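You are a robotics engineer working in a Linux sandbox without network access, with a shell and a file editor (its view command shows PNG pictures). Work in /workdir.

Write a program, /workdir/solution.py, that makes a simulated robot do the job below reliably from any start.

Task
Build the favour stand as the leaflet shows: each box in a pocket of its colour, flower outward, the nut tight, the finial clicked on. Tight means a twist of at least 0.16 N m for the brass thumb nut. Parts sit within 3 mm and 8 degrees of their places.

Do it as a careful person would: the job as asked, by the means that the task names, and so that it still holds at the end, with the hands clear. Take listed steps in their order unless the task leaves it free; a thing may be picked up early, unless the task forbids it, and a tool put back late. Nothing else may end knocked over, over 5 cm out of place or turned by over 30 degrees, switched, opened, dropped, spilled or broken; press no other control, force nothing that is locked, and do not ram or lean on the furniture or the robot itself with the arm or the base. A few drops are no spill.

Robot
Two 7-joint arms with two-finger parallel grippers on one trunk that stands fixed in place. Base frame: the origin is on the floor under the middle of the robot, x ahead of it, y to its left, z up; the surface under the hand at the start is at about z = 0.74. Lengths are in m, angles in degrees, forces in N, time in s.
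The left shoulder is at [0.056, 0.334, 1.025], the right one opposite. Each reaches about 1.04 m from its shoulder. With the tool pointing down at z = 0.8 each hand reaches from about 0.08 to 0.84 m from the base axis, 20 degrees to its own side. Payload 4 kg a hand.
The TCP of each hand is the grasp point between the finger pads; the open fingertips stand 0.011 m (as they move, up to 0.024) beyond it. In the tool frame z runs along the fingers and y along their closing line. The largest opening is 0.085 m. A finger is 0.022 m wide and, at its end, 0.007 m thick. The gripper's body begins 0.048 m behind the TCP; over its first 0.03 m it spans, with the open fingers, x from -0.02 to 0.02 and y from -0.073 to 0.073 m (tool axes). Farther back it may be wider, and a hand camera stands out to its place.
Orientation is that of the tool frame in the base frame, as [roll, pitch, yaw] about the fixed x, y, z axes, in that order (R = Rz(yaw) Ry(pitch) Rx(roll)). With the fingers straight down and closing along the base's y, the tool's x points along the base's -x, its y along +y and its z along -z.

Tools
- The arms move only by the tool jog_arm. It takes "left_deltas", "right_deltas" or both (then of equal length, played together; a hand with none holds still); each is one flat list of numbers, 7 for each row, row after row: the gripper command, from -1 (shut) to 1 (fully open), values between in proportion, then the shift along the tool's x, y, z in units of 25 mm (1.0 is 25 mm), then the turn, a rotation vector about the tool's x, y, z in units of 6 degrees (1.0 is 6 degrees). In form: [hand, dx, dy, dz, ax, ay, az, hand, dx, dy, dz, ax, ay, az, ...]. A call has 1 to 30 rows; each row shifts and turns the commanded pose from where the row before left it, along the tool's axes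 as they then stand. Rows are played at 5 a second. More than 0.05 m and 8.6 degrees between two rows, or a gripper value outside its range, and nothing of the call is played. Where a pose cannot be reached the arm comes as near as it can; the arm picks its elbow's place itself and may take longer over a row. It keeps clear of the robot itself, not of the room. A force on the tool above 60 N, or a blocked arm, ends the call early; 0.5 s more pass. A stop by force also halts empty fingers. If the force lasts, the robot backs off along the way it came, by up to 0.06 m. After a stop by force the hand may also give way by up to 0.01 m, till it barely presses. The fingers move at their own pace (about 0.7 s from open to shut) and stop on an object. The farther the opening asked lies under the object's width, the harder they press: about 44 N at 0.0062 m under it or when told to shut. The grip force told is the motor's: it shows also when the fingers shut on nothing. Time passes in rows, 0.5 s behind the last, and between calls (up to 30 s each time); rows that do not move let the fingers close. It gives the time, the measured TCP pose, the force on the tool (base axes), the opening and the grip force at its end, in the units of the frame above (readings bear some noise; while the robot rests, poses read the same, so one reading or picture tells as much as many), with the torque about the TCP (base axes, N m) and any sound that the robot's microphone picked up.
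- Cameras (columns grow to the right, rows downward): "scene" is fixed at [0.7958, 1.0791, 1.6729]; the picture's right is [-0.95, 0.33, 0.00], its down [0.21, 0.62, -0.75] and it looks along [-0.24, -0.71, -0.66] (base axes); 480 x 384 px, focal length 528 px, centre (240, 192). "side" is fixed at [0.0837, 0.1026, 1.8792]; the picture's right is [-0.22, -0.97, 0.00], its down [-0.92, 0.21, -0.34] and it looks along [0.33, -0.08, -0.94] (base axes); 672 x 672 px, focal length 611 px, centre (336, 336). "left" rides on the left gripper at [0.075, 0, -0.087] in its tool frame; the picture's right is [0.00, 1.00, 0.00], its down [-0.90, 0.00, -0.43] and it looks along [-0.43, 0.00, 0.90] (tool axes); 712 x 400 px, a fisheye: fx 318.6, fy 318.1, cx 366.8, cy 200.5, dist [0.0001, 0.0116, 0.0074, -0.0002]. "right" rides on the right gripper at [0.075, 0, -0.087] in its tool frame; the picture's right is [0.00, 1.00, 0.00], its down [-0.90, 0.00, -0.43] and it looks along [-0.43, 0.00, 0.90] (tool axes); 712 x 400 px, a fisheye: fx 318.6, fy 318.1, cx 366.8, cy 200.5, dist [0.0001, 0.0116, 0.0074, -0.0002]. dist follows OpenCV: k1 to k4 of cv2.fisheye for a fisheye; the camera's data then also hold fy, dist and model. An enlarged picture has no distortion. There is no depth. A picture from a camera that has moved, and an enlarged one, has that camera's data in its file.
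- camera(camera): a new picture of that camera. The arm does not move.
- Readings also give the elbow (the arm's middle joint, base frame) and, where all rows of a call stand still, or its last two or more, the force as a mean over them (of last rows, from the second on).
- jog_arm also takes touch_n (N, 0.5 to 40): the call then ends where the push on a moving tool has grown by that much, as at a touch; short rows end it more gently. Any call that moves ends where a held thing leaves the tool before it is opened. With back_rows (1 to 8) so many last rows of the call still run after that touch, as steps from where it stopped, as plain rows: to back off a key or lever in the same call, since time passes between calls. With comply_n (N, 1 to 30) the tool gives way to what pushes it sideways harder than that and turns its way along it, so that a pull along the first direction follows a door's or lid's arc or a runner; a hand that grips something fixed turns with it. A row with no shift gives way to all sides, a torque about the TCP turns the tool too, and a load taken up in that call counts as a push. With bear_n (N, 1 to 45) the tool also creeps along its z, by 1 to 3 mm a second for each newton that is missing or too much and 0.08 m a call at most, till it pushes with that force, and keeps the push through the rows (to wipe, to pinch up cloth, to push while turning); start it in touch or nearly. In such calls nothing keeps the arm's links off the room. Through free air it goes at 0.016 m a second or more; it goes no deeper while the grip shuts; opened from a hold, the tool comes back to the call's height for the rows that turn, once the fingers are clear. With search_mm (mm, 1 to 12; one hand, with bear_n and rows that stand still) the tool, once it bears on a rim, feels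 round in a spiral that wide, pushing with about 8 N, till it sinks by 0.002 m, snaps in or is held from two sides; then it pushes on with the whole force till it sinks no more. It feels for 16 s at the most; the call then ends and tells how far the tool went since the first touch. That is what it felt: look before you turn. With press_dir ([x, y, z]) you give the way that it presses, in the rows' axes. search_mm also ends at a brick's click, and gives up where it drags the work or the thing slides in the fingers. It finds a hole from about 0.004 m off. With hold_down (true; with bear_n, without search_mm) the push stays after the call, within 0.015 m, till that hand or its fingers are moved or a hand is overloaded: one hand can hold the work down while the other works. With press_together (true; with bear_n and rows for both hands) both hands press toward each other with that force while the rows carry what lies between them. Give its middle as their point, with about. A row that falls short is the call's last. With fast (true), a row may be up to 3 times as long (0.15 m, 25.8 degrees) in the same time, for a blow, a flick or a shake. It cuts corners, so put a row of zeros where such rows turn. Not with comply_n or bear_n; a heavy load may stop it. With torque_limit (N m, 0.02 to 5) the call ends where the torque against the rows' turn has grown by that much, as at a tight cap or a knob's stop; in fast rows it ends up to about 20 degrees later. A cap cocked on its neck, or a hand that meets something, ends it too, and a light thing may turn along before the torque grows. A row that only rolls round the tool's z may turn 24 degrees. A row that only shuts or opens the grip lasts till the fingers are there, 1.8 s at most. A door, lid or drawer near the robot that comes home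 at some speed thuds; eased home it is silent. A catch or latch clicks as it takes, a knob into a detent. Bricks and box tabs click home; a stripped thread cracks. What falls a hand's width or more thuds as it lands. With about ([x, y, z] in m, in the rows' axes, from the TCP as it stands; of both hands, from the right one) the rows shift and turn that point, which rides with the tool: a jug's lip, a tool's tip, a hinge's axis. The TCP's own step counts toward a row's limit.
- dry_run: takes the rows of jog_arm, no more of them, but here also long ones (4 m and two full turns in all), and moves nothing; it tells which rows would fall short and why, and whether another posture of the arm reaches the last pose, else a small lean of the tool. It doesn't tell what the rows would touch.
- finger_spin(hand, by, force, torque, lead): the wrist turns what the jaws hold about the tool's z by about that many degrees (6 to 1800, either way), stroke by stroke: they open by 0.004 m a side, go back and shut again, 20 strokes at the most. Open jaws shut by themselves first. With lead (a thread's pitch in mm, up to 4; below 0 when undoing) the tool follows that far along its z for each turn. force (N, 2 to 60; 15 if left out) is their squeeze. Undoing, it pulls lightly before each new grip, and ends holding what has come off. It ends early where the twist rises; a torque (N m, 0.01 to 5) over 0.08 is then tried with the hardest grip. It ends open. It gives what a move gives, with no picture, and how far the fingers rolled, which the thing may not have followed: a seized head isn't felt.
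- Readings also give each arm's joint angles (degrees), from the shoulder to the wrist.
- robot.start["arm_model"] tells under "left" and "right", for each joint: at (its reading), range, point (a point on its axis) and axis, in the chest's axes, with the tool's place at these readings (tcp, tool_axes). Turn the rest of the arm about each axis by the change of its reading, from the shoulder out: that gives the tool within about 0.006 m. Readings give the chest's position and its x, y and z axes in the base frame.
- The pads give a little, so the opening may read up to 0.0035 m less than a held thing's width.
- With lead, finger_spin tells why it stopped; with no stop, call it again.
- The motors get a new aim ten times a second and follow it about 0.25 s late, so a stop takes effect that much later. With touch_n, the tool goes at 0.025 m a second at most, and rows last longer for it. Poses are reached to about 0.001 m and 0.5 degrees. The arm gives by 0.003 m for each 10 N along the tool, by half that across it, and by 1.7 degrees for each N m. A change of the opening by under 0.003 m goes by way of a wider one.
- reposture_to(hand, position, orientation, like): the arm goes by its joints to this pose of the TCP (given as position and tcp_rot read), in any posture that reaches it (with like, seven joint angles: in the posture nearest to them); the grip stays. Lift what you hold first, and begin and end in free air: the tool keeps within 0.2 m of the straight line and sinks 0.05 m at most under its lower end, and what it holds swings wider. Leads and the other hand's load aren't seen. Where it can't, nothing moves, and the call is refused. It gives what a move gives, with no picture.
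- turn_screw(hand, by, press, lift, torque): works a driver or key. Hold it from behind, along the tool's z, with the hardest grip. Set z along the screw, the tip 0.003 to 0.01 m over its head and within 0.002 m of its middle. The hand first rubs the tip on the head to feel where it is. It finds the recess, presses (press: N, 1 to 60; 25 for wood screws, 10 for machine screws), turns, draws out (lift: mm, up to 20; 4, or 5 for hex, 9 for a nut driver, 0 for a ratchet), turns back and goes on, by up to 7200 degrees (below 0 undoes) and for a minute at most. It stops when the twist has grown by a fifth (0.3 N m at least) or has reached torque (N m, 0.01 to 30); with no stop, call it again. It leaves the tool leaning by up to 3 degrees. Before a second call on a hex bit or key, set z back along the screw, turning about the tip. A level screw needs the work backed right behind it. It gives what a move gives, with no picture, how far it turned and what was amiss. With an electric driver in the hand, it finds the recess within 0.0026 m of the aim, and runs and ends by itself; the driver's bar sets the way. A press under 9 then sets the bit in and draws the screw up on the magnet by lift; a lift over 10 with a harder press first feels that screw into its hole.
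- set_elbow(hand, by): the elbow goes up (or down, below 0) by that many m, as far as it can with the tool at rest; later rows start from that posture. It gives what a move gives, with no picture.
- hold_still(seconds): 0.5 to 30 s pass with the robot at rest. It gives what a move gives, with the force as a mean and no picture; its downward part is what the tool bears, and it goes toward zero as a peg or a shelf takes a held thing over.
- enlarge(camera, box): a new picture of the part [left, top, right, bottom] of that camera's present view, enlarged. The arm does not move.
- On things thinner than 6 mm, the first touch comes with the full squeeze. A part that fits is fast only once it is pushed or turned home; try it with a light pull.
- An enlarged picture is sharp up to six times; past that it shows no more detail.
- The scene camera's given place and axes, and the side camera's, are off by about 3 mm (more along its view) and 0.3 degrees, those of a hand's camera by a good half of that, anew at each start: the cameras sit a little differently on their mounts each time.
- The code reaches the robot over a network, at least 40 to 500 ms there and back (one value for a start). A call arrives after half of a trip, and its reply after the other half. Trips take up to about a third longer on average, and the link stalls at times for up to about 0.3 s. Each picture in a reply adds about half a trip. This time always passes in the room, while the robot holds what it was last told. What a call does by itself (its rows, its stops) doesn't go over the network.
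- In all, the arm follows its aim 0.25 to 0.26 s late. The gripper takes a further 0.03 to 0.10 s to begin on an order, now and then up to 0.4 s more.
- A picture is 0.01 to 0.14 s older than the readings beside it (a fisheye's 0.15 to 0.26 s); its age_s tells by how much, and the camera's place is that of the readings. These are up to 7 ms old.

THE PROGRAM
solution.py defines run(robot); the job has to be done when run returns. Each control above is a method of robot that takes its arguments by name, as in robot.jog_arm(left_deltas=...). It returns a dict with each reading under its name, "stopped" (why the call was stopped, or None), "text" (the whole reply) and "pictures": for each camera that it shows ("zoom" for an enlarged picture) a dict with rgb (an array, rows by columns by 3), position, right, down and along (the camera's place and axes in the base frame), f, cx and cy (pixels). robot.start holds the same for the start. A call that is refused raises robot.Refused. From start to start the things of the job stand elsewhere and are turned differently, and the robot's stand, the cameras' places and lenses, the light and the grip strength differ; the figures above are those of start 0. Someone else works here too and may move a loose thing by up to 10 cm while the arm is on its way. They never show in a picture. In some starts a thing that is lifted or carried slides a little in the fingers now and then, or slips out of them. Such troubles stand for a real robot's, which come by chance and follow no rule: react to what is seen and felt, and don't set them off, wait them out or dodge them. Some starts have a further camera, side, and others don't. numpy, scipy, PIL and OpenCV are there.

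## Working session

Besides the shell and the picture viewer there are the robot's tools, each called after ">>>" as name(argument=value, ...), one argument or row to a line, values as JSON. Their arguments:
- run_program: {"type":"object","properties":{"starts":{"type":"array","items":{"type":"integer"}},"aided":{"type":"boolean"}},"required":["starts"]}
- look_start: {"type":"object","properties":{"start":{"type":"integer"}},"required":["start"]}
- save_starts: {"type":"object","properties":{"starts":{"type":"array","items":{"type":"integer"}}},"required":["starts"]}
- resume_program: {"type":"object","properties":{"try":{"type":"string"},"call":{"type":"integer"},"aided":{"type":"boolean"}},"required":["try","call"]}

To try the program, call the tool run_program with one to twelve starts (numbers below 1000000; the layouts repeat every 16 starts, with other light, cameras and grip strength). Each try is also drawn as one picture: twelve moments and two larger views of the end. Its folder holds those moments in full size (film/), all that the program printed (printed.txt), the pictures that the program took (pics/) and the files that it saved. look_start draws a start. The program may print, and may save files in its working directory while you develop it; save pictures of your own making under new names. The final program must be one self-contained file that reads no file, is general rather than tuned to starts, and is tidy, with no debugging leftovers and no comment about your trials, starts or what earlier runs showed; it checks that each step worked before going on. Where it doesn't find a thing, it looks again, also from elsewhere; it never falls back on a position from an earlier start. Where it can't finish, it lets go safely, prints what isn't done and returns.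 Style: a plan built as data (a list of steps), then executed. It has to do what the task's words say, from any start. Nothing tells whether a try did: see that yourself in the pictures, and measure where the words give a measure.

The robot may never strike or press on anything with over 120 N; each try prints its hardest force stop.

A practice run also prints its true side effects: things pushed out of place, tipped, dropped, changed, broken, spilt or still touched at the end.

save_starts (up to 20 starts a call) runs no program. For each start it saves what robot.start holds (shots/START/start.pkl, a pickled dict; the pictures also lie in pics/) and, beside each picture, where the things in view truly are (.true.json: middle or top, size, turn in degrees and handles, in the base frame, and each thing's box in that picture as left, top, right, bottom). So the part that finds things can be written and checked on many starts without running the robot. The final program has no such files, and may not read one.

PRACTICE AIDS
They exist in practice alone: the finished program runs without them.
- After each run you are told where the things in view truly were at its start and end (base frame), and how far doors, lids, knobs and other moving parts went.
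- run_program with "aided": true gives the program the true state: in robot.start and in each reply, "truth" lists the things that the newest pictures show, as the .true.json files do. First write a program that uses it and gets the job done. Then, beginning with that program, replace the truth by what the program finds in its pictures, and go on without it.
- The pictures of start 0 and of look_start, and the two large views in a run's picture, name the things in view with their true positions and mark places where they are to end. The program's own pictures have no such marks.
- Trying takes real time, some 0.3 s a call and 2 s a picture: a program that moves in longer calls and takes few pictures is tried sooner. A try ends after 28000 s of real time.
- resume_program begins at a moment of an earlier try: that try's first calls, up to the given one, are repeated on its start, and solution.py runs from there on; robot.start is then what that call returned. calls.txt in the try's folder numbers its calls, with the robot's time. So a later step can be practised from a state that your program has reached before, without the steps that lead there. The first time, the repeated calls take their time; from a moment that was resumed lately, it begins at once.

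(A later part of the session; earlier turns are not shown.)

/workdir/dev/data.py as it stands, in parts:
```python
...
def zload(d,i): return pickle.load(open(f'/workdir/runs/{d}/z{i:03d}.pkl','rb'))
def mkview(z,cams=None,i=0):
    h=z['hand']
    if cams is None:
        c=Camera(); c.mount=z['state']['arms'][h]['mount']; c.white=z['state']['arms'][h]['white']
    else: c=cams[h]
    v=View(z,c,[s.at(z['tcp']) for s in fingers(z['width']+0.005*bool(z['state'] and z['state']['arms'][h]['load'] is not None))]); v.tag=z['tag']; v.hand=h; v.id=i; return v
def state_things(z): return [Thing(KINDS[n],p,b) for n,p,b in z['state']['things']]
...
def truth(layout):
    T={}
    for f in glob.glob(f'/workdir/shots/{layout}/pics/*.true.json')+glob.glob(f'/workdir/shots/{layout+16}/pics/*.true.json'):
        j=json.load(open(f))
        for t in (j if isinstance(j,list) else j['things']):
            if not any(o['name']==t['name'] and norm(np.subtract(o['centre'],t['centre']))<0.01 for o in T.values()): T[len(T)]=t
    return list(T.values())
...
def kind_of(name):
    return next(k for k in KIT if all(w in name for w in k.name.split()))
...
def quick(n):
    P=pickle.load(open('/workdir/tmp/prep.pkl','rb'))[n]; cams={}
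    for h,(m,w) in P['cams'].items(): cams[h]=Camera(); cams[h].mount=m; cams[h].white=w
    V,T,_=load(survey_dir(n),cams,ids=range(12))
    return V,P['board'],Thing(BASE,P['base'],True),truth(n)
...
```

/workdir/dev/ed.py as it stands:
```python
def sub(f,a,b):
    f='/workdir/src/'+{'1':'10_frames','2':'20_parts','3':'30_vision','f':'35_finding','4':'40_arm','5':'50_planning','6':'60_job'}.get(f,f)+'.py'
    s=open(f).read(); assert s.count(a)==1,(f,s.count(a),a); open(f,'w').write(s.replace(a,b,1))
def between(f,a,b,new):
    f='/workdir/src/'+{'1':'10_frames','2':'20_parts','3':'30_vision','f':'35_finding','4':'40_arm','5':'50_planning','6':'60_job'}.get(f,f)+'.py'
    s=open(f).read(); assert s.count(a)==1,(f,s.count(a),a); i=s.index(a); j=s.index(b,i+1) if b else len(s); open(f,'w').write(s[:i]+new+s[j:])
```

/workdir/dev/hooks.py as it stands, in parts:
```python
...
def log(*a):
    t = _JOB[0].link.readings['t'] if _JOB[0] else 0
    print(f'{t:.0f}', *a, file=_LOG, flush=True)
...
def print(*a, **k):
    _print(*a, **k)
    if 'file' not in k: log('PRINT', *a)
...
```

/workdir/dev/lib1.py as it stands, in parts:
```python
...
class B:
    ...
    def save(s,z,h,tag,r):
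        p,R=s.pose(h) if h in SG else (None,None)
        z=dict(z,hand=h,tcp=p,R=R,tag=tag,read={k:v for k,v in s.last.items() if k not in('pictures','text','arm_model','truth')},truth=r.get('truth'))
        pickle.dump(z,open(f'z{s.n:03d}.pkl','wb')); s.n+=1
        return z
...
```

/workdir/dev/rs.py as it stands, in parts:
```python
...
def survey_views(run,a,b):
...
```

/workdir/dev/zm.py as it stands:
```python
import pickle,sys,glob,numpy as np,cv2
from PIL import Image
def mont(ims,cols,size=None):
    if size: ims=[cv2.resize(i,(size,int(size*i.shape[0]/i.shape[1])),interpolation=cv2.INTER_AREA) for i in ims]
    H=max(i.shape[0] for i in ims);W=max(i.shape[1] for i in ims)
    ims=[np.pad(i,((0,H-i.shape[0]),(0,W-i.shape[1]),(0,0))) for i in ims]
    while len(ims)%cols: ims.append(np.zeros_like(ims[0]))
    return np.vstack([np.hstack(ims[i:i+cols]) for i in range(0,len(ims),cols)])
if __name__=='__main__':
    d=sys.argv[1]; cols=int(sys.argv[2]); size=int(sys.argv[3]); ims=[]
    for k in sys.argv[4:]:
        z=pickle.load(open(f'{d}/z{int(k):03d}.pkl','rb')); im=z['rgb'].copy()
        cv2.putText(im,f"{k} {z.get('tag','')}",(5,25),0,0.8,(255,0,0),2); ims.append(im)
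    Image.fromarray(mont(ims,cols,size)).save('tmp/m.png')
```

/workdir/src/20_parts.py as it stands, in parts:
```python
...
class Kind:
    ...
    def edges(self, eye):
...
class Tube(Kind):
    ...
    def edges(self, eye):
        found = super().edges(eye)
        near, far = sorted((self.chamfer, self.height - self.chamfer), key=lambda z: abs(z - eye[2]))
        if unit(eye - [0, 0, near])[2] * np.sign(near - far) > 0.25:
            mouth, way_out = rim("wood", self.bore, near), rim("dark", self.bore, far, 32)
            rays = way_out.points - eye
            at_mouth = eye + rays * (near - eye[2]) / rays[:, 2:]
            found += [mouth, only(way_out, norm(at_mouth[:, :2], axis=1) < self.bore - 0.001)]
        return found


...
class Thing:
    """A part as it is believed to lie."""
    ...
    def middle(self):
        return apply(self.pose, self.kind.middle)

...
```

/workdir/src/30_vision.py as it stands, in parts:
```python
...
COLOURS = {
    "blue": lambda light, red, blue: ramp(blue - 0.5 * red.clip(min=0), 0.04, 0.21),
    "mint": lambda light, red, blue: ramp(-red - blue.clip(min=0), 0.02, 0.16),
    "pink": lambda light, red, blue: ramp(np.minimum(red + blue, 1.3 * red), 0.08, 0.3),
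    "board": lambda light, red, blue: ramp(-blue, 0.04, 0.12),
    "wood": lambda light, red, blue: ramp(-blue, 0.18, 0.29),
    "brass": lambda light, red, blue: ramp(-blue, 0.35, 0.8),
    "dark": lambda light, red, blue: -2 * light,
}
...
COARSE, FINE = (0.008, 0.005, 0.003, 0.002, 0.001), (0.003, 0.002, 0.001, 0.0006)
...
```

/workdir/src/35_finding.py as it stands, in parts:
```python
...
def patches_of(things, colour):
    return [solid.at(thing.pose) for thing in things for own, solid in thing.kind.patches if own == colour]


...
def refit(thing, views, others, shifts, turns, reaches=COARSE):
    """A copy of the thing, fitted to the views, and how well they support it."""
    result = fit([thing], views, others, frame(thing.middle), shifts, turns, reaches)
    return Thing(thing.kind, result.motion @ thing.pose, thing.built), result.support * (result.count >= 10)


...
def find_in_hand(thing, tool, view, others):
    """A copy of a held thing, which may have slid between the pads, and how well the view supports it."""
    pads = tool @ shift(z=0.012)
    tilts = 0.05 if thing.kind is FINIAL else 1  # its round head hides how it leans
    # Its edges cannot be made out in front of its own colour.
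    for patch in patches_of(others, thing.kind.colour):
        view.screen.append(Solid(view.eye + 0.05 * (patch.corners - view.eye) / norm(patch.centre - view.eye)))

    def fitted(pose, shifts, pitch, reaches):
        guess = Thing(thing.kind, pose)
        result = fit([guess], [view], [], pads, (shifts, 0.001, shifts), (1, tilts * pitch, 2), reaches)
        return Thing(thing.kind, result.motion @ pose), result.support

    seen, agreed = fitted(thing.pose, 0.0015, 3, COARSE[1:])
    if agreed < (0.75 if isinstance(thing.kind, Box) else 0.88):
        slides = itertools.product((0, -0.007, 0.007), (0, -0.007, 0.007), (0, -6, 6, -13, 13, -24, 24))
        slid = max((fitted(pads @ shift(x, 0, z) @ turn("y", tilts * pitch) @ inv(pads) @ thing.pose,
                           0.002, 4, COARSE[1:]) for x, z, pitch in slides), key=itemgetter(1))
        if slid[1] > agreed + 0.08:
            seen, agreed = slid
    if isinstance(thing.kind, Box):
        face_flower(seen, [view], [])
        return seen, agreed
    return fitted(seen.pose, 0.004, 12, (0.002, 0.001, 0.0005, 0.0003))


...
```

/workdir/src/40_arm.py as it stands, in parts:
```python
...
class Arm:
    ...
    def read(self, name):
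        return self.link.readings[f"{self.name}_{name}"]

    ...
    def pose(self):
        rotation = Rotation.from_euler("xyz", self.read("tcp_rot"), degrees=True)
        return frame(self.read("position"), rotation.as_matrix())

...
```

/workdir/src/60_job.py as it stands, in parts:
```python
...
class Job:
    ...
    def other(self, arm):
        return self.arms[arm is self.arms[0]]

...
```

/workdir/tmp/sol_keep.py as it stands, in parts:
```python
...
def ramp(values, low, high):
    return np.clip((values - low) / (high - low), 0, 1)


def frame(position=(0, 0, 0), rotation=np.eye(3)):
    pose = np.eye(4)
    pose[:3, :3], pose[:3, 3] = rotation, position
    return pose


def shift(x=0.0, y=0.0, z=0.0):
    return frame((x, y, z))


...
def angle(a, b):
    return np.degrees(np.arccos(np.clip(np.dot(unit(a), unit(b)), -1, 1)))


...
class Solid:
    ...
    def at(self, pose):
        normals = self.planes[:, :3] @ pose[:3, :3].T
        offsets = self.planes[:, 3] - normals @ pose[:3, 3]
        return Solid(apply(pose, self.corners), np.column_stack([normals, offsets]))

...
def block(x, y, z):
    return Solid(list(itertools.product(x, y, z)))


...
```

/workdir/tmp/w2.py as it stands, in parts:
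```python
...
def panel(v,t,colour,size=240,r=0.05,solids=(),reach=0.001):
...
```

View /workdir/tmp/m.png

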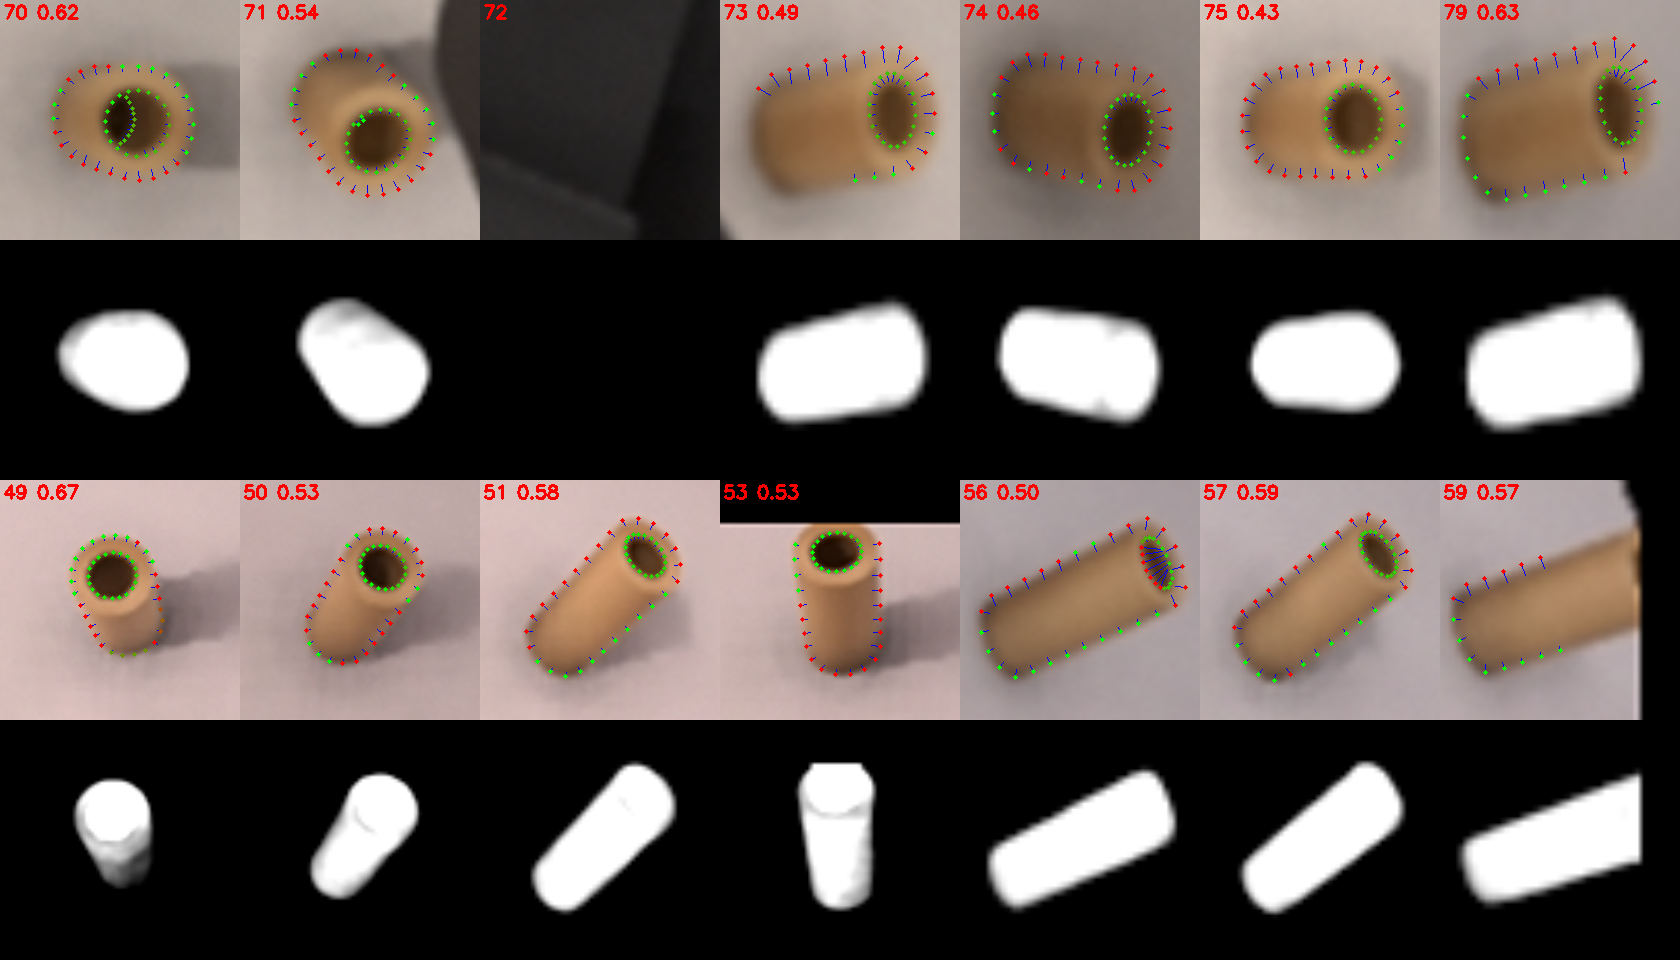

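```bash
cd /workdir; cat dev/py; dev/py tmp/w3.py
```

```text
#!/bin/bash
PYTHONPATH=$PYTHONPATH:/workdir/dev exec python "$@"
[('long pillar', [0.032, 0.032, 0.075]), ('short collar', [0.032, 0.032, 0.04])]
[('long pillar', [0.032, 0.032, 0.075]), ('short collar', [0.032, 0.032, 0.04])]
[('long pillar', [0.032, 0.032, 0.075]), ('short collar', [0.032, 0.032, 0.04])]
[('long pillar', [0.032, 0.032, 0.075]), ('short collar', [0.032, 0.032, 0.04])]
021_start32 73 pillar 0.68 side off mm -0.04 px mm 0.17 white [ 0.1  -0.03]
021_start32 82 collar 0.84 side off mm 0.06 px mm 0.12 white [ 0.1  -0.03]
021_start41 48 pillar 0.69 side off mm -0.18 px mm 0.17 white [ 0.03 -0.02]
021_start41 57 collar 0.69 side off mm -0.18 px mm 0.12 white [ 0.03 -0.02]
021_start42 47 pillar 0.61 side off mm 0.13 px mm 0.17 white [ 0.08 -0.04]
021_start42 56 collar 0.71 side off mm -0.27 px mm 0.12 white [ 0.08 -0.04]
021_start44 47 pillar 0.7 side off mm 0.08 px mm 0.16 white [ 0.06 -0.04]
021_start44 69 collar 0.26 side off mm 0.18 px mm 0.12 white [ 0.06 -0.04]
021_start44 97 collar 0.29 side off mm -0.04 px mm 0.12 white [ 0.06 -0.04]
021_start44 123 collar 0.3 side off mm 0.46 px mm 0.12 white [ 0.06 -0.04]
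021_start45 118 pillar 0.7 side off mm -0.14 px mm 0.17 white [ 0.12 -0.08]
021_start45 127 collar 0.79 side off mm 0.02 px mm 0.12 white [ 0.12 -0.08]
021_start47 47 pillar 0.73 side off mm -0.1 px mm 0.17 white [ 0.12 -0.01]
019_start34 60 pillar 0.77 side off mm 0.07 px mm 0.16 white [ 0.14 -0.07]
019_start34 69 collar 0.72 side off mm -0.02 px mm 0.12 white [ 0.14 -0.07]
019_start36 60 pillar 0.77 side off mm -0.16 px mm 0.17 white [ 0.03 -0.01]
019_start36 69 collar 0.8 side off mm -0.3 px mm 0.12 white [ 0.03 -0.01]
019_start37 47 pillar 0.81 side off mm -0.0 px mm 0.17 white [ 0.1  -0.08]
019_start37 56 collar 0.8 side off mm -0.07 px mm 0.12 white [ 0.1  -0.08]
019_start38 51 pillar 0.73 side off mm -0.5 px mm 0.17 white [ 0.06 -0.05]
019_start38 60 collar 0.84 side off mm 0.02 px mm 0.12 white [ 0.06 -0.05]
019_start39 47 pillar 0.89 side off mm 0.08 px mm 0.17 white [ 0.11 -0.06]
019_start39 56 collar 0.78 side off mm -0.09 px mm 0.12 white [ 0.08 -0.02]
019_start40 47 pillar 0.69 side off mm -0.04 px mm 0.17 white [ 0.11 -0.05]
019_start40 56 collar 0.67 side off mm -0.31 px mm 0.12 white [ 0.11 -0.05]
019_start40 77 collar 0.79 side off mm -0.14 px mm 0.12 white [ 0.11 -0.05]
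```

View /workdir/tmp/m.png

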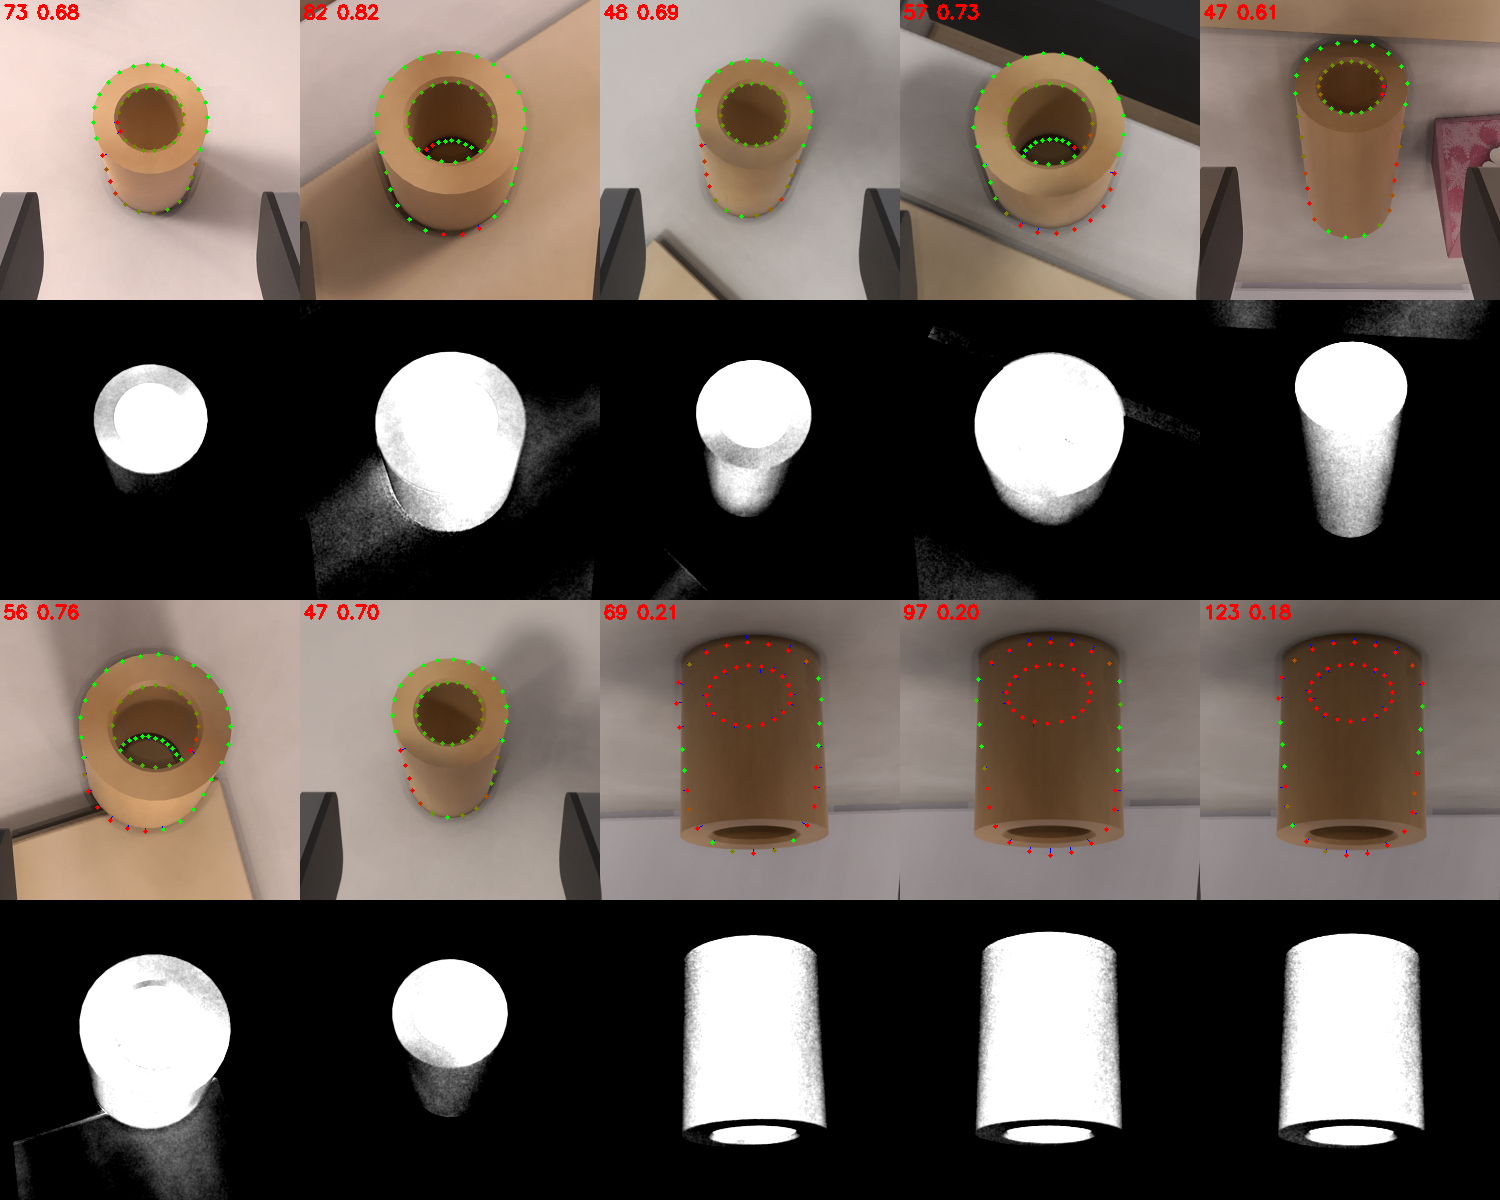

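```bash
cd /workdir; cat > dev/margins.py <<'E'
"""support statistics by stage and kind: margins.py glob..."""
import sys,glob,re,collections,numpy as np
S=collections.defaultdict(list)
for g in sys.argv[1:]:
  for d in sorted(glob.glob('/workdir/runs/'+g)):
    tag={}; seen=set(); n=d.split('start')[-1]
    for l in open(d+'/log.txt'):
        w=l.split()
        if len(w)>3 and w[1]=='pic': tag[w[2]]=w[3].split('/')[-1]
        m=re.match(r'\d+ +fit (.*?) (\d+) \[(\d+)\] .* sup ([\d.]+) (\d+)',l)
        if m and (m[3],m[1]) not in seen and int(m[5])>=10:
            seen.add((m[3],m[1])); S[tag.get(m[3]),m[1]].append((float(m[4]),n,m[3]))
        m=re.match(r'\d+ +hand (.*?) (\d+) .* sup ([\d.]+)',l)
        if m: S['hand',m[1]].append((float(m[3]),n,m[2]))
for k in sorted(S,key=str):
    v=sorted(S[k]); print(k,len(v),'med',np.median([a[0] for a in v]).round(2),' '.join(f'{a}@{n}:{i}' for a,n,i in v[:5]))
E
dev/py dev/margins.py '019*' '02*'
```

```text
('confirm', 'blue box') 57 med 1.0 0.79@39:24 0.84@47:24 0.88@42:27 0.89@32:37 0.89@36:30
('confirm', 'finial') 5 med 0.9 0.7@32:122 0.72@41:89 0.9@38:220 0.91@42:106 1.0@45:172
('confirm', 'long pillar') 11 med 0.83 0.8@42:50 0.81@40:50 0.82@37:50 0.82@39:50 0.83@32:76
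('confirm', 'mint box') 52 med 1.0 0.84@38:38 0.84@39:39 0.84@44:42 0.84@47:45 0.89@37:36
('confirm', 'nut') 10 med 1.0 0.69@40:85 0.8@36:77 0.83@39:64 0.84@38:87 1.0@32:90
('confirm', 'pink box') 20 med 1.0 0.9@32:117 0.91@32:95 0.92@38:212 0.96@32:98 1.0@32:114
('confirm', 'short collar') 10 med 0.91 0.77@45:130 0.79@39:59 0.83@32:85 0.87@36:72 0.9@40:80
('confirm', 'upper tier') 11 med 1.0 1.0@32:80 1.0@34:67 1.0@36:67 1.0@37:54 1.0@38:58
('hand', 'blue box') 70 med 0.95 0.82@41:156 0.82@41:157 0.86@45:78 0.87@41:142 0.87@45:43
('hand', 'finial') 9 med 0.87 0.75@42:105 0.8@42:88 0.82@42:84 0.83@42:89 0.87@41:88
('hand', 'long pillar') 11 med 0.97 0.82@38:53 0.82@42:49 0.85@45:120 0.96@34:62 0.97@32:75
('hand', 'mint box') 54 med 1.0 0.84@38:48 0.86@41:41 0.87@41:45 0.87@45:106 0.87@45:112
('hand', 'nut') 13 med 0.94 0.86@45:134 0.88@32:89 0.9@38:69 0.9@38:86 0.92@39:63
('hand', 'pink box') 28 med 0.93 0.76@45:142 0.78@45:143 0.82@41:73 0.82@45:152 0.84@45:150
('hand', 'short collar') 16 med 0.98 0.78@40:58 0.79@39:58 0.79@41:61 0.86@38:62 0.87@40:63
('hand', 'upper tier') 11 med 1.0 1.0@32:79 1.0@34:66 1.0@36:66 1.0@37:53 1.0@38:57
('pick_up', 'blue box') 69 med 1.0 0.11@32:38 0.61@45:74 0.85@43:46 0.88@41:155 0.9@41:141
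('pick_up', 'finial') 6 med 1.0 1.0@32:119 1.0@38:217 1.0@41:86 1.0@42:103 1.0@42:82
('pick_up', 'long pillar') 12 med 0.7 0.6@42:47 0.67@38:51 0.68@40:47 0.68@41:48 0.68@45:118
('pick_up', 'mint box') 55 med 1.0 0.05@36:43 0.82@41:40 0.9@41:163 0.96@39:43 0.98@44:40
('pick_up', 'nut') 13 med 0.92 0.88@38:84 0.89@36:74 0.89@38:65 0.89@39:61 0.9@40:82
('pick_up', 'pink box') 24 med 1.0 0.96@41:82 0.98@42:76 0.99@38:210 1.0@32:112 1.0@32:115
('pick_up', 'short collar') 14 med 0.75 0.29@44:97 0.3@44:69 0.31@44:123 0.66@40:56 0.68@34:69
('pick_up', 'upper tier') 12 med 1.0 1.0@32:77 1.0@34:64 1.0@36:64 1.0@37:51 1.0@38:55
('seat_load', 'base') 161 med 0.97 0.45@43:47 0.71@32:120 0.71@42:104 0.72@41:67 0.73@36:75
('seat_load', 'upper tier') 22 med 1.0 0.84@32:97 0.88@45:146 0.91@32:113 0.91@45:166 0.92@45:151
('tighten', 'base') 67 med 0.74 0.45@38:197 0.46@38:223 0.47@38:102 0.47@38:210 0.48@38:128
('tighten', 'nut') 64 med 0.86 0.72@37:94 0.77@37:136 0.78@36:135 0.78@36:149 0.8@36:79
('tighten', 'upper tier') 5 med 1.0 1.0@32:91 1.0@38:202 1.0@41:70 1.0@42:65 1.0@45:136
```

```bash
cd /workdir; cat > dev/bench.py <<'E'
"""all recorded surveys: list of (label, views, stand, area, things-after, truth or None)"""
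from rs import *
import re
def sweeps(run):
    tags=[(int(m[1]),m[2]) for m in re.finditer(r' pic (\d+) (\S+)',open(f'/workdir/runs/{run}/log.txt').read())]
    out=[];cur=[]
    for i,t in tags+[(999,'end')]:
        if t.startswith('sweep'): cur.append(i)
        elif cur: out.append(cur); cur=[]
    return out
def first_surveys(old=True,pattern=('019*','02[1-9]*')):
    if old:
        for n in range(16):
            V,board,base,T=quick(n)
            yield f'L{n}',V,[base],[block((-0.21, 0.5), (-0.69, 0.69), (0, 0.87)).at(frame(board))],T
    for g in pattern:
        for d in sorted(glob.glob('/workdir/runs/'+g)):
            run=d.split('/')[-1]; n=int(run.split('start')[1]); s=sweeps(run)
            if not s or s[0][0]!=4: continue
            i=s[0][-1]+1
            while 'circle' in zload(run,i)['tag']: i+=1
            V,stand,area,things,board=survey_views(run,4,i-1)
            yield run,V,stand,area,truth(n%16)
def true_thing(t):
    k=kind_of(t['name']); return k,np.array(t['centre']),t['tilt']
E
cat > tmp/w4.py <<'E'
from bench import *
import data
# support of tubes at true (upright) poses, for variants of the edge colour
variants={'old':COLOURS['wood'],
 'lin.33':lambda l,r,b: 2.2*ramp(-b,0.0,0.33),
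 'lin.25':lambda l,r,b: 2*ramp(-b,0.0,0.28),
 'two':lambda l,r,b: ramp(-b,0.03,0.13)+ramp(-b,0.18,0.29),
 'sqrt':lambda l,r,b: 2.5*np.tanh(-b.clip(max=0)/0.25),
 'lin1.5':lambda l,r,b: 1.5*ramp(-b,0.0,0.3),
}
R={k:[] for k in variants}
for label,V,stand,area,T in first_surveys():
    if '43' in label: continue
    for t in T:
        k,c,tilt=true_thing(t)
        if k.colour!='wood' or tilt: continue
        th=Thing(k,frame(c-k.middle))
        for name,f in variants.items():
            COLOURS['wood']=f
            for v in V: v.masks.pop('wood',None)
            s,a=refit(th,V,stand,[0.006]*3,[15]*3)
            R[name].append((a,norm(s.middle-c)*1e3,angle(s.pose[:3,2],[0,0,1]),c[2]-k.middle[2]>0.744))
for name,r in R.items():
    r=np.array(r,float)
    for b in (0,1):
        q=r[r[:,3]==b]; print(name,'board' if b else 'table',len(q),'sup',np.percentile(q[:,0],[0,10,50]).round(2),'err',np.percentile(q[:,1],[50,90,100]).round(1),'tilt',np.percentile(q[:,2],[50,90,100]).round(1))
E
time dev/py tmp/w4.py
```

```text
old table 24 sup [0.6  0.63 0.72] err [1.9 3.2 7. ] tilt [ 2.1  3.1 10.5]
old board 21 sup [0.83 0.84 0.88] err [1.  1.7 2. ] tilt [0.8 1.3 2.2]
lin.33 table 24 sup [0.81 0.85 0.89] err [1.1 2.3 4.9] tilt [0.5 1.4 7.5]
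lin.33 board 21 sup [0.73 0.83 0.89] err [0.9 1.5 3.9] tilt [0.7 3.2 7.7]
lin.25 table 24 sup [0.85 0.87 0.89] err [1.1 2.2 4.3] tilt [0.4 1.9 6.2]
lin.25 board 21 sup [0.82 0.86 0.9 ] err [0.9 1.5 1.6] tilt [0.6 1.2 1.4]
two table 24 sup [0.85 0.88 0.92] err [1.2 2.1 3.7] tilt [0.5 1.5 7.2]
two board 21 sup [0.82 0.85 0.9 ] err [1.1 1.4 1.7] tilt [0.9 1.4 2.2]
sqrt table 24 sup [0.84 0.86 0.92] err [1.1 2.1 3.2] tilt [0.3 1.1 6.1]
sqrt board 21 sup [0.73 0.81 0.85] err [0.9 1.3 2.7] tilt [0.4 2.2 6.5]
lin1.5 table 24 sup [0.84 0.85 0.89] err [1.1 2.3 4.4] tilt [0.5 1.7 6.6]
lin1.5 board 21 sup [0.8  0.83 0.88] err [0.9 1.4 1.5] tilt [0.7 1.1 2. ]
real	0m20.653s
user	0m20.355s
sys	0m0.344s
```

```bash
cd /workdir; cat > tmp/w5.py <<'E'
from bench import *
variants={'old':COLOURS['wood'],
 'lin.25':lambda l,r,b: 2*ramp(-b,0.0,0.28),
 'two':lambda l,r,b: ramp(-b,0.03,0.13)+ramp(-b,0.18,0.29),
 'lin3':lambda l,r,b: 3*ramp(-b,0.0,0.28),
}
import collections
R=collections.defaultdict(list)
for d in sorted(glob.glob('/workdir/runs/021_start*'))+sorted(glob.glob('/workdir/runs/019_start*')):
    run=d.split('/')[-1]; seen=set(); T=truth(int(run[-2:])%16)
    for l in open(d+'/log.txt'):
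        w=l.split()
        if len(w)>5 and w[1] in('fit','hand') and w[3] in('pillar','collar'):
            i=int(w[5][1:-1]) if w[1]=='fit' else int(w[4])
            if i in seen or (run[-2:]=='44' and i>68): continue
            seen.add(i); z=zload(run,i); stage=z['tag'].split('/')[-1]
            th=state_things(z); t=[t for t in th if w[3] in t.kind.name][0]; others=[o for o in th if o is not t]; ref=None
            for name,f in variants.items():
                COLOURS['wood']=f; v=mkview(z,i=i)
                if stage=='pick_up':
                    s,a=refit(t,[v],others,(0.004,0.004,0.001),(3,3,8)); c=[np.array(x['centre']) for x in T if w[3] in x['name']][0]
                    e=norm(s.middle-c)*1e3
                elif stage=='confirm':
                    b=th[0].pose; g=Thing(t.kind,shift(*(b[:3,3]+[0,0,0.014 if w[3]=='pillar' else 0.115]-t.pose[:3,3]))@t.pose,True)
                    s,a=refit(g,[v],others,(0.0007,0.0007,0.001),(1,1,4),COARSE[1:]); e=norm(s.middle-g.middle)*1e3
                else:
                    s,a=find_in_hand(t,z['tcp'],v,others); ref=ref or s; e=norm((s.pose-ref.pose)[:2,3])*1e3
                R[stage,name].append((a,e))
for k in sorted(R):
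    r=np.array(R[k]); print(k,len(r),'sup',np.percentile(r[:,0],[0,10,50]).round(2),'err',np.percentile(r[:,1],[50,80,90,100]).round(1))
E
time dev/py tmp/w5.py
```

```text
('confirm', 'lin.25') 21 sup [0.88 0.97 1.  ] err [1.3 1.5 1.9 2.3]
('confirm', 'lin3') 21 sup [0.92 0.99 1.  ] err [1.3 1.5 2.  2.2]
('confirm', 'old') 21 sup [0.77 0.81 0.85] err [1.6 1.9 2.  2.9]
('confirm', 'two') 21 sup [0.92 0.99 1.  ] err [1.4 1.5 2.  2.2]
('pick_up', 'lin.25') 23 sup [0.67 0.72 0.82] err [  1.2   1.9   2.1 532.6]
('pick_up', 'lin3') 23 sup [0.67 0.73 0.82] err [  1.2   1.9   2.1 532.6]
('pick_up', 'old') 23 sup [0.61 0.68 0.73] err [  1.6   2.2   2.7 532.7]
('pick_up', 'two') 23 sup [0.67 0.72 0.82] err [  1.2   1.9   2.1 532.7]
('seat_load', 'lin.25') 26 sup [0.76 0.89 0.97] err [0.1 1.4 2.3 7.3]
('seat_load', 'lin3') 26 sup [0.78 0.88 0.97] err [0.1 0.6 1.9 7.8]
('seat_load', 'old') 26 sup [0.78 0.8  0.97] err [0. 0. 0. 0.]
('seat_load', 'two') 26 sup [0.77 0.85 0.97] err [0.1 1.  2.4 7.3]
('set_aside', 'lin.25') 1 sup [0.86 0.86 0.86] err [0. 0. 0. 0.]
('set_aside', 'lin3') 1 sup [0.87 0.87 0.87] err [0. 0. 0. 0.]
('set_aside', 'old') 1 sup [0.87 0.87 0.87] err [0. 0. 0. 0.]
('set_aside', 'two') 1 sup [0.87 0.87 0.87] err [0. 0. 0. 0.]
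real	0m9.000s
user	0m8.679s
sys	0m0.509s
```

```bash
cd /workdir; cat > tmp/w6.py <<'E'
from w2 import *
variants={'old':COLOURS['wood'],'lin.25':lambda l,r,b: 2*ramp(-b,0.0,0.28)}
ims=[]
for d in sorted(glob.glob('/workdir/runs/021_start*'))+sorted(glob.glob('/workdir/runs/019_start*')):
    run=d.split('/')[-1]; L=open(d+'/log.txt').read().split('\n')
    for k,l in enumerate(L):
        w=l.split()
        if len(w)>5 and w[1]=='hand' and w[3] in('pillar','collar'):
            i=int(w[4]); z=zload(run,i)
            th=state_things(z); t=[t for t in th if w[3] in t.kind.name][0]; others=[o for o in th if o is not t]; res=[];pan=[]
            for name,f in variants.items():
                COLOURS['wood']=f; v=mkview(z,i=i); s,a=find_in_hand(t,z['tcp'],v,others); res.append((s,a))
                pan+=[p[:300] for p in panel(v,s,'wood',size=300,r=s.kind.radius+0.012)]
            e=[(r[0].pose-t.pose)[:2,3]*1e3 for r in res]
            nxt=[x for x in L[k:] if 'LOWER' in x or 'SEAT_LOAD' in x][0]
            if norm(e[0]-e[1])>0.8:
                print(run,i,w[3],[x.round(1) for x in e],[round(r[1],2) for r in res],[round(angle(r[0].pose[:3,2],t.pose[:3,2]),1) for r in res],nxt); ims.append(np.vstack(pan))
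Image.fromarray(mont(ims,6)).save('/workdir/tmp/m.png')
E
dev/py tmp/w6.py
```

```text
021_start41 61 collar [array([-1.5,  3. ]), array([ 1. , -1.7])] [np.float64(0.79), np.float64(0.99)] [np.float64(4.6), np.float64(3.4)] 572 LOWER cpu 0.0 False err [0.29, 0.64, 31.49]
021_start42 58 collar [array([ 1. , -0.3]), array([ 3.5, -1.4])] [np.float64(1.0), np.float64(0.76)] [np.float64(2.0), np.float64(6.1)] 482 LOWER cpu 0.0 True err [0.48, -0.8, -3.58]
019_start37 58 collar [array([1.3, 2.6]), array([0.8, 0.8])] [np.float64(0.99), np.float64(0.98)] [np.float64(4.2), np.float64(1.4)] 480 LOWER cpu 0.0 True err [0.34, 0.58, -2.02]
019_start38 62 collar [array([-0.7,  4.5]), array([ 0.5, -2.7])] [np.float64(0.86), np.float64(1.0)] [np.float64(6.6), np.float64(4.4)] 502 LOWER cpu 0.0 True err [0.25, 1.99, -2.91]
019_start40 58 collar [array([ 2.8, -1.7]), array([ 1.5, -1.2])] [np.float64(0.78), np.float64(0.89)] [np.float64(6.1), np.float64(3.9)] 544 LOWER cpu 0.0 False err [0.94, 0.2, 32.64]
019_start40 62 collar [array([-1.1,  0.6]), array([-3. ,  0.8])] [np.float64(0.88), np.float64(0.89)] [np.float64(1.1), np.float64(4.1)] 564 LOWER cpu 0.0 False err [0.2, 0.29, 20.1]
```

View /workdir/tmp/m.png

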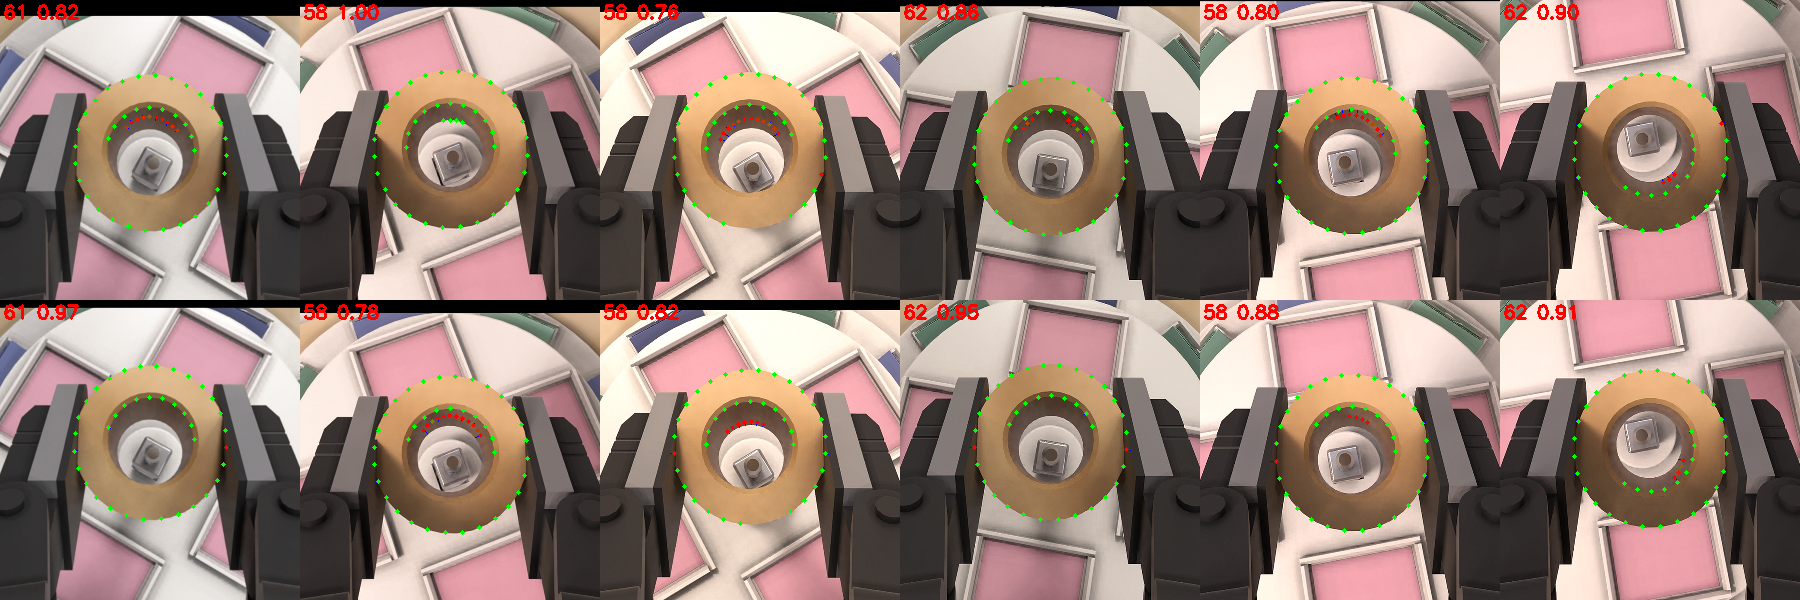

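```bash
cd /workdir; cat > tmp/ed1.py <<'E'
from ed import *
sub('3','''    "wood": lambda light, red, blue: ramp(-blue, 0.18, 0.29),
''','''    "wood": lambda light, red, blue: ramp(-blue, 0.18, 0.29),
    "sheen": lambda light, red, blue: 2.5 * ramp(-blue, 0, 0.28),  # wood, also where it mirrors the table
''')
sub('2','''        found = super().edges(eye)
        near, far = sorted(''','''        found = [edges._replace(colour="sheen") for edges in super().edges(eye)]
        near, far = sorted(''')
sub('f','''    # Its edges cannot be made out in front of its own colour.
    for patch in patches_of(others, thing.kind.colour):
''','''    # Its edges cannot be made out in front of boxes and pockets of its own colour.
    for patch in patches_of([other for other in others if not other.kind.is_round], thing.kind.colour):
''')
E
dev/py tmp/ed1.py; cat > tmp/w6.py <<'E'
from w2 import *
ims=[]
for d in sorted(glob.glob('/workdir/runs/021_start*'))+sorted(glob.glob('/workdir/runs/019_start*')):
    run=d.split('/')[-1]; L=open(d+'/log.txt').read().split('\n')
    for k,l in enumerate(L):
        w=l.split()
        if len(w)>5 and w[1]=='hand' and w[3] in('pillar','collar'):
            i=int(w[4]); z=zload(run,i)
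            th=state_things(z); t=[t for t in th if w[3] in t.kind.name][0]; others=[o for o in th if o is not t]
            v=mkview(z,i=i); s,a=find_in_hand(t,z['tcp'],v,others)
            ims+=[p[:250] for p in panel(v,s,'wood',size=250,r=s.kind.radius+0.012)]
            nxt=[x for x in L[k:] if 'LOWER' in x or 'SEAT_LOAD' in x][0]
            print(run,i,w[3],((s.pose-t.pose)[:3,3]*1e3).round(1),round(a,2),round(angle(s.pose[:3,2],t.pose[:3,2]),1),nxt[-36:])
Image.fromarray(mont(ims,7)).save('/workdir/tmp/m.png')
E
dev/py tmp/w6.py
```

```text
021_start32 75 pillar [ 0.3  1.3 -1.9] 0.97 0.1 pu 0.0 True err [0.04, -0.15, -2.32]
021_start32 84 collar [-0.2 -0.1 -2. ] 0.99 0.1 u 0.0 True err [-0.45, -2.83, -1.52]
021_start41 50 pillar [-0.2 -0.6  1.9] 0.97 0.2 pu 0.0 True err [1.12, -0.37, -2.38]
021_start41 59 collar [-0.1  0.1 -2.4] 0.99 0.9  cpu 0.0 False err [0.2, 0.2, 31.96]
021_start41 61 collar [-0.  -0.2  0.7] 1.0 0.7 pu 0.0 False err [0.29, 0.64, 31.49]
021_start41 63 collar [ 1.5 -2.7  1.4] 1.0 4.4  cpu 0.0 True err [0.02, 3.49, 11.2]
021_start42 49 pillar [ 0.1  0.5 -2.1] 0.93 0.8 pu 0.0 True err [0.22, -0.35, -1.18]
021_start42 58 collar [ 1.  -0.3  1.8] 0.98 2.0 cpu 0.0 True err [0.48, -0.8, -3.58]
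021_start44 49 pillar [ 0.5 -0.3  1.8] 0.98 0.3 cpu 0.0 True err [0.3, -0.78, -2.29]
021_start45 120 pillar [-0.4 -0.3 -1.3] 0.92 0.4 cpu 0.0 True err [0.11, 0.07, -1.57]
021_start45 129 collar [ 0.2 -0.  -1. ] 1.0 0.3 cpu 0.0 True err [0.16, -0.5, -1.54]
019_start34 62 pillar [ 0.  -0.3 -0.5] 0.96 0.6  cpu 0.0 True err [0.34, 0.6, -2.03]
019_start34 71 collar [-0.8 -0.1 -1.6] 1.0 0.3 cpu 0.0 True err [0.31, 0.11, -2.35]
019_start36 62 pillar [ 1.2 -0.8 -0.1] 0.98 0.4 pu 0.0 True err [0.42, -0.69, -1.94]
019_start36 71 collar [ 1.   1.2 -2.1] 1.0 0.4 cpu 0.0 True err [0.18, 0.15, -1.27]
019_start37 49 pillar [ 0.4 -0.8  1. ] 0.98 0.3  cpu 0.0 True err [0.85, 0.12, -2.1]
019_start37 58 collar [ 0.7  0.  -0. ] 1.0 0.3 cpu 0.0 True err [0.34, 0.58, -2.02]
019_start38 53 pillar [ 0.4  0.3 -1.5] 0.92 0.3 cpu 0.0 True err [0.5, -0.39, -1.38]
019_start38 62 collar [ 0.2  0.3 -1.8] 1.0 0.2 cpu 0.0 True err [0.25, 1.99, -2.91]
019_start39 49 pillar [ 0.5 -0.6 -0.1] 0.97 0.3 pu 0.0 True err [0.87, -0.03, -1.27]
019_start39 58 collar [ 1.7 -1.6  1.6] 0.9 0.6 cpu 0.0 True err [0.48, -0.1, -1.83]
019_start40 49 pillar [-1.7 -1.5  0.3] 0.97 0.4 pu 0.0 True err [-0.06, 0.44, -1.78]
019_start40 58 collar [-2.3  0.5 -0.8] 0.99 2.7 cpu 0.0 False err [0.94, 0.2, 32.64]
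019_start40 60 collar [-2.1  0.5  0.3] 0.95 2.1 u 0.0 False err [-0.05, 0.01, 20.23]
019_start40 62 collar [-0.3  0.5 -0.3] 0.97 0.2  cpu 0.0 False err [0.2, 0.29, 20.1]
019_start40 63 collar [ 0.9 -0.7  1.3] 0.88 1.3 cpu 0.0 True err [0.44, 0.47, -1.33]
019_start40 79 collar [ 0.4 -1.  -0.8] 0.96 0.2 cpu 0.0 True err [0.44, 0.47, -1.33]
```

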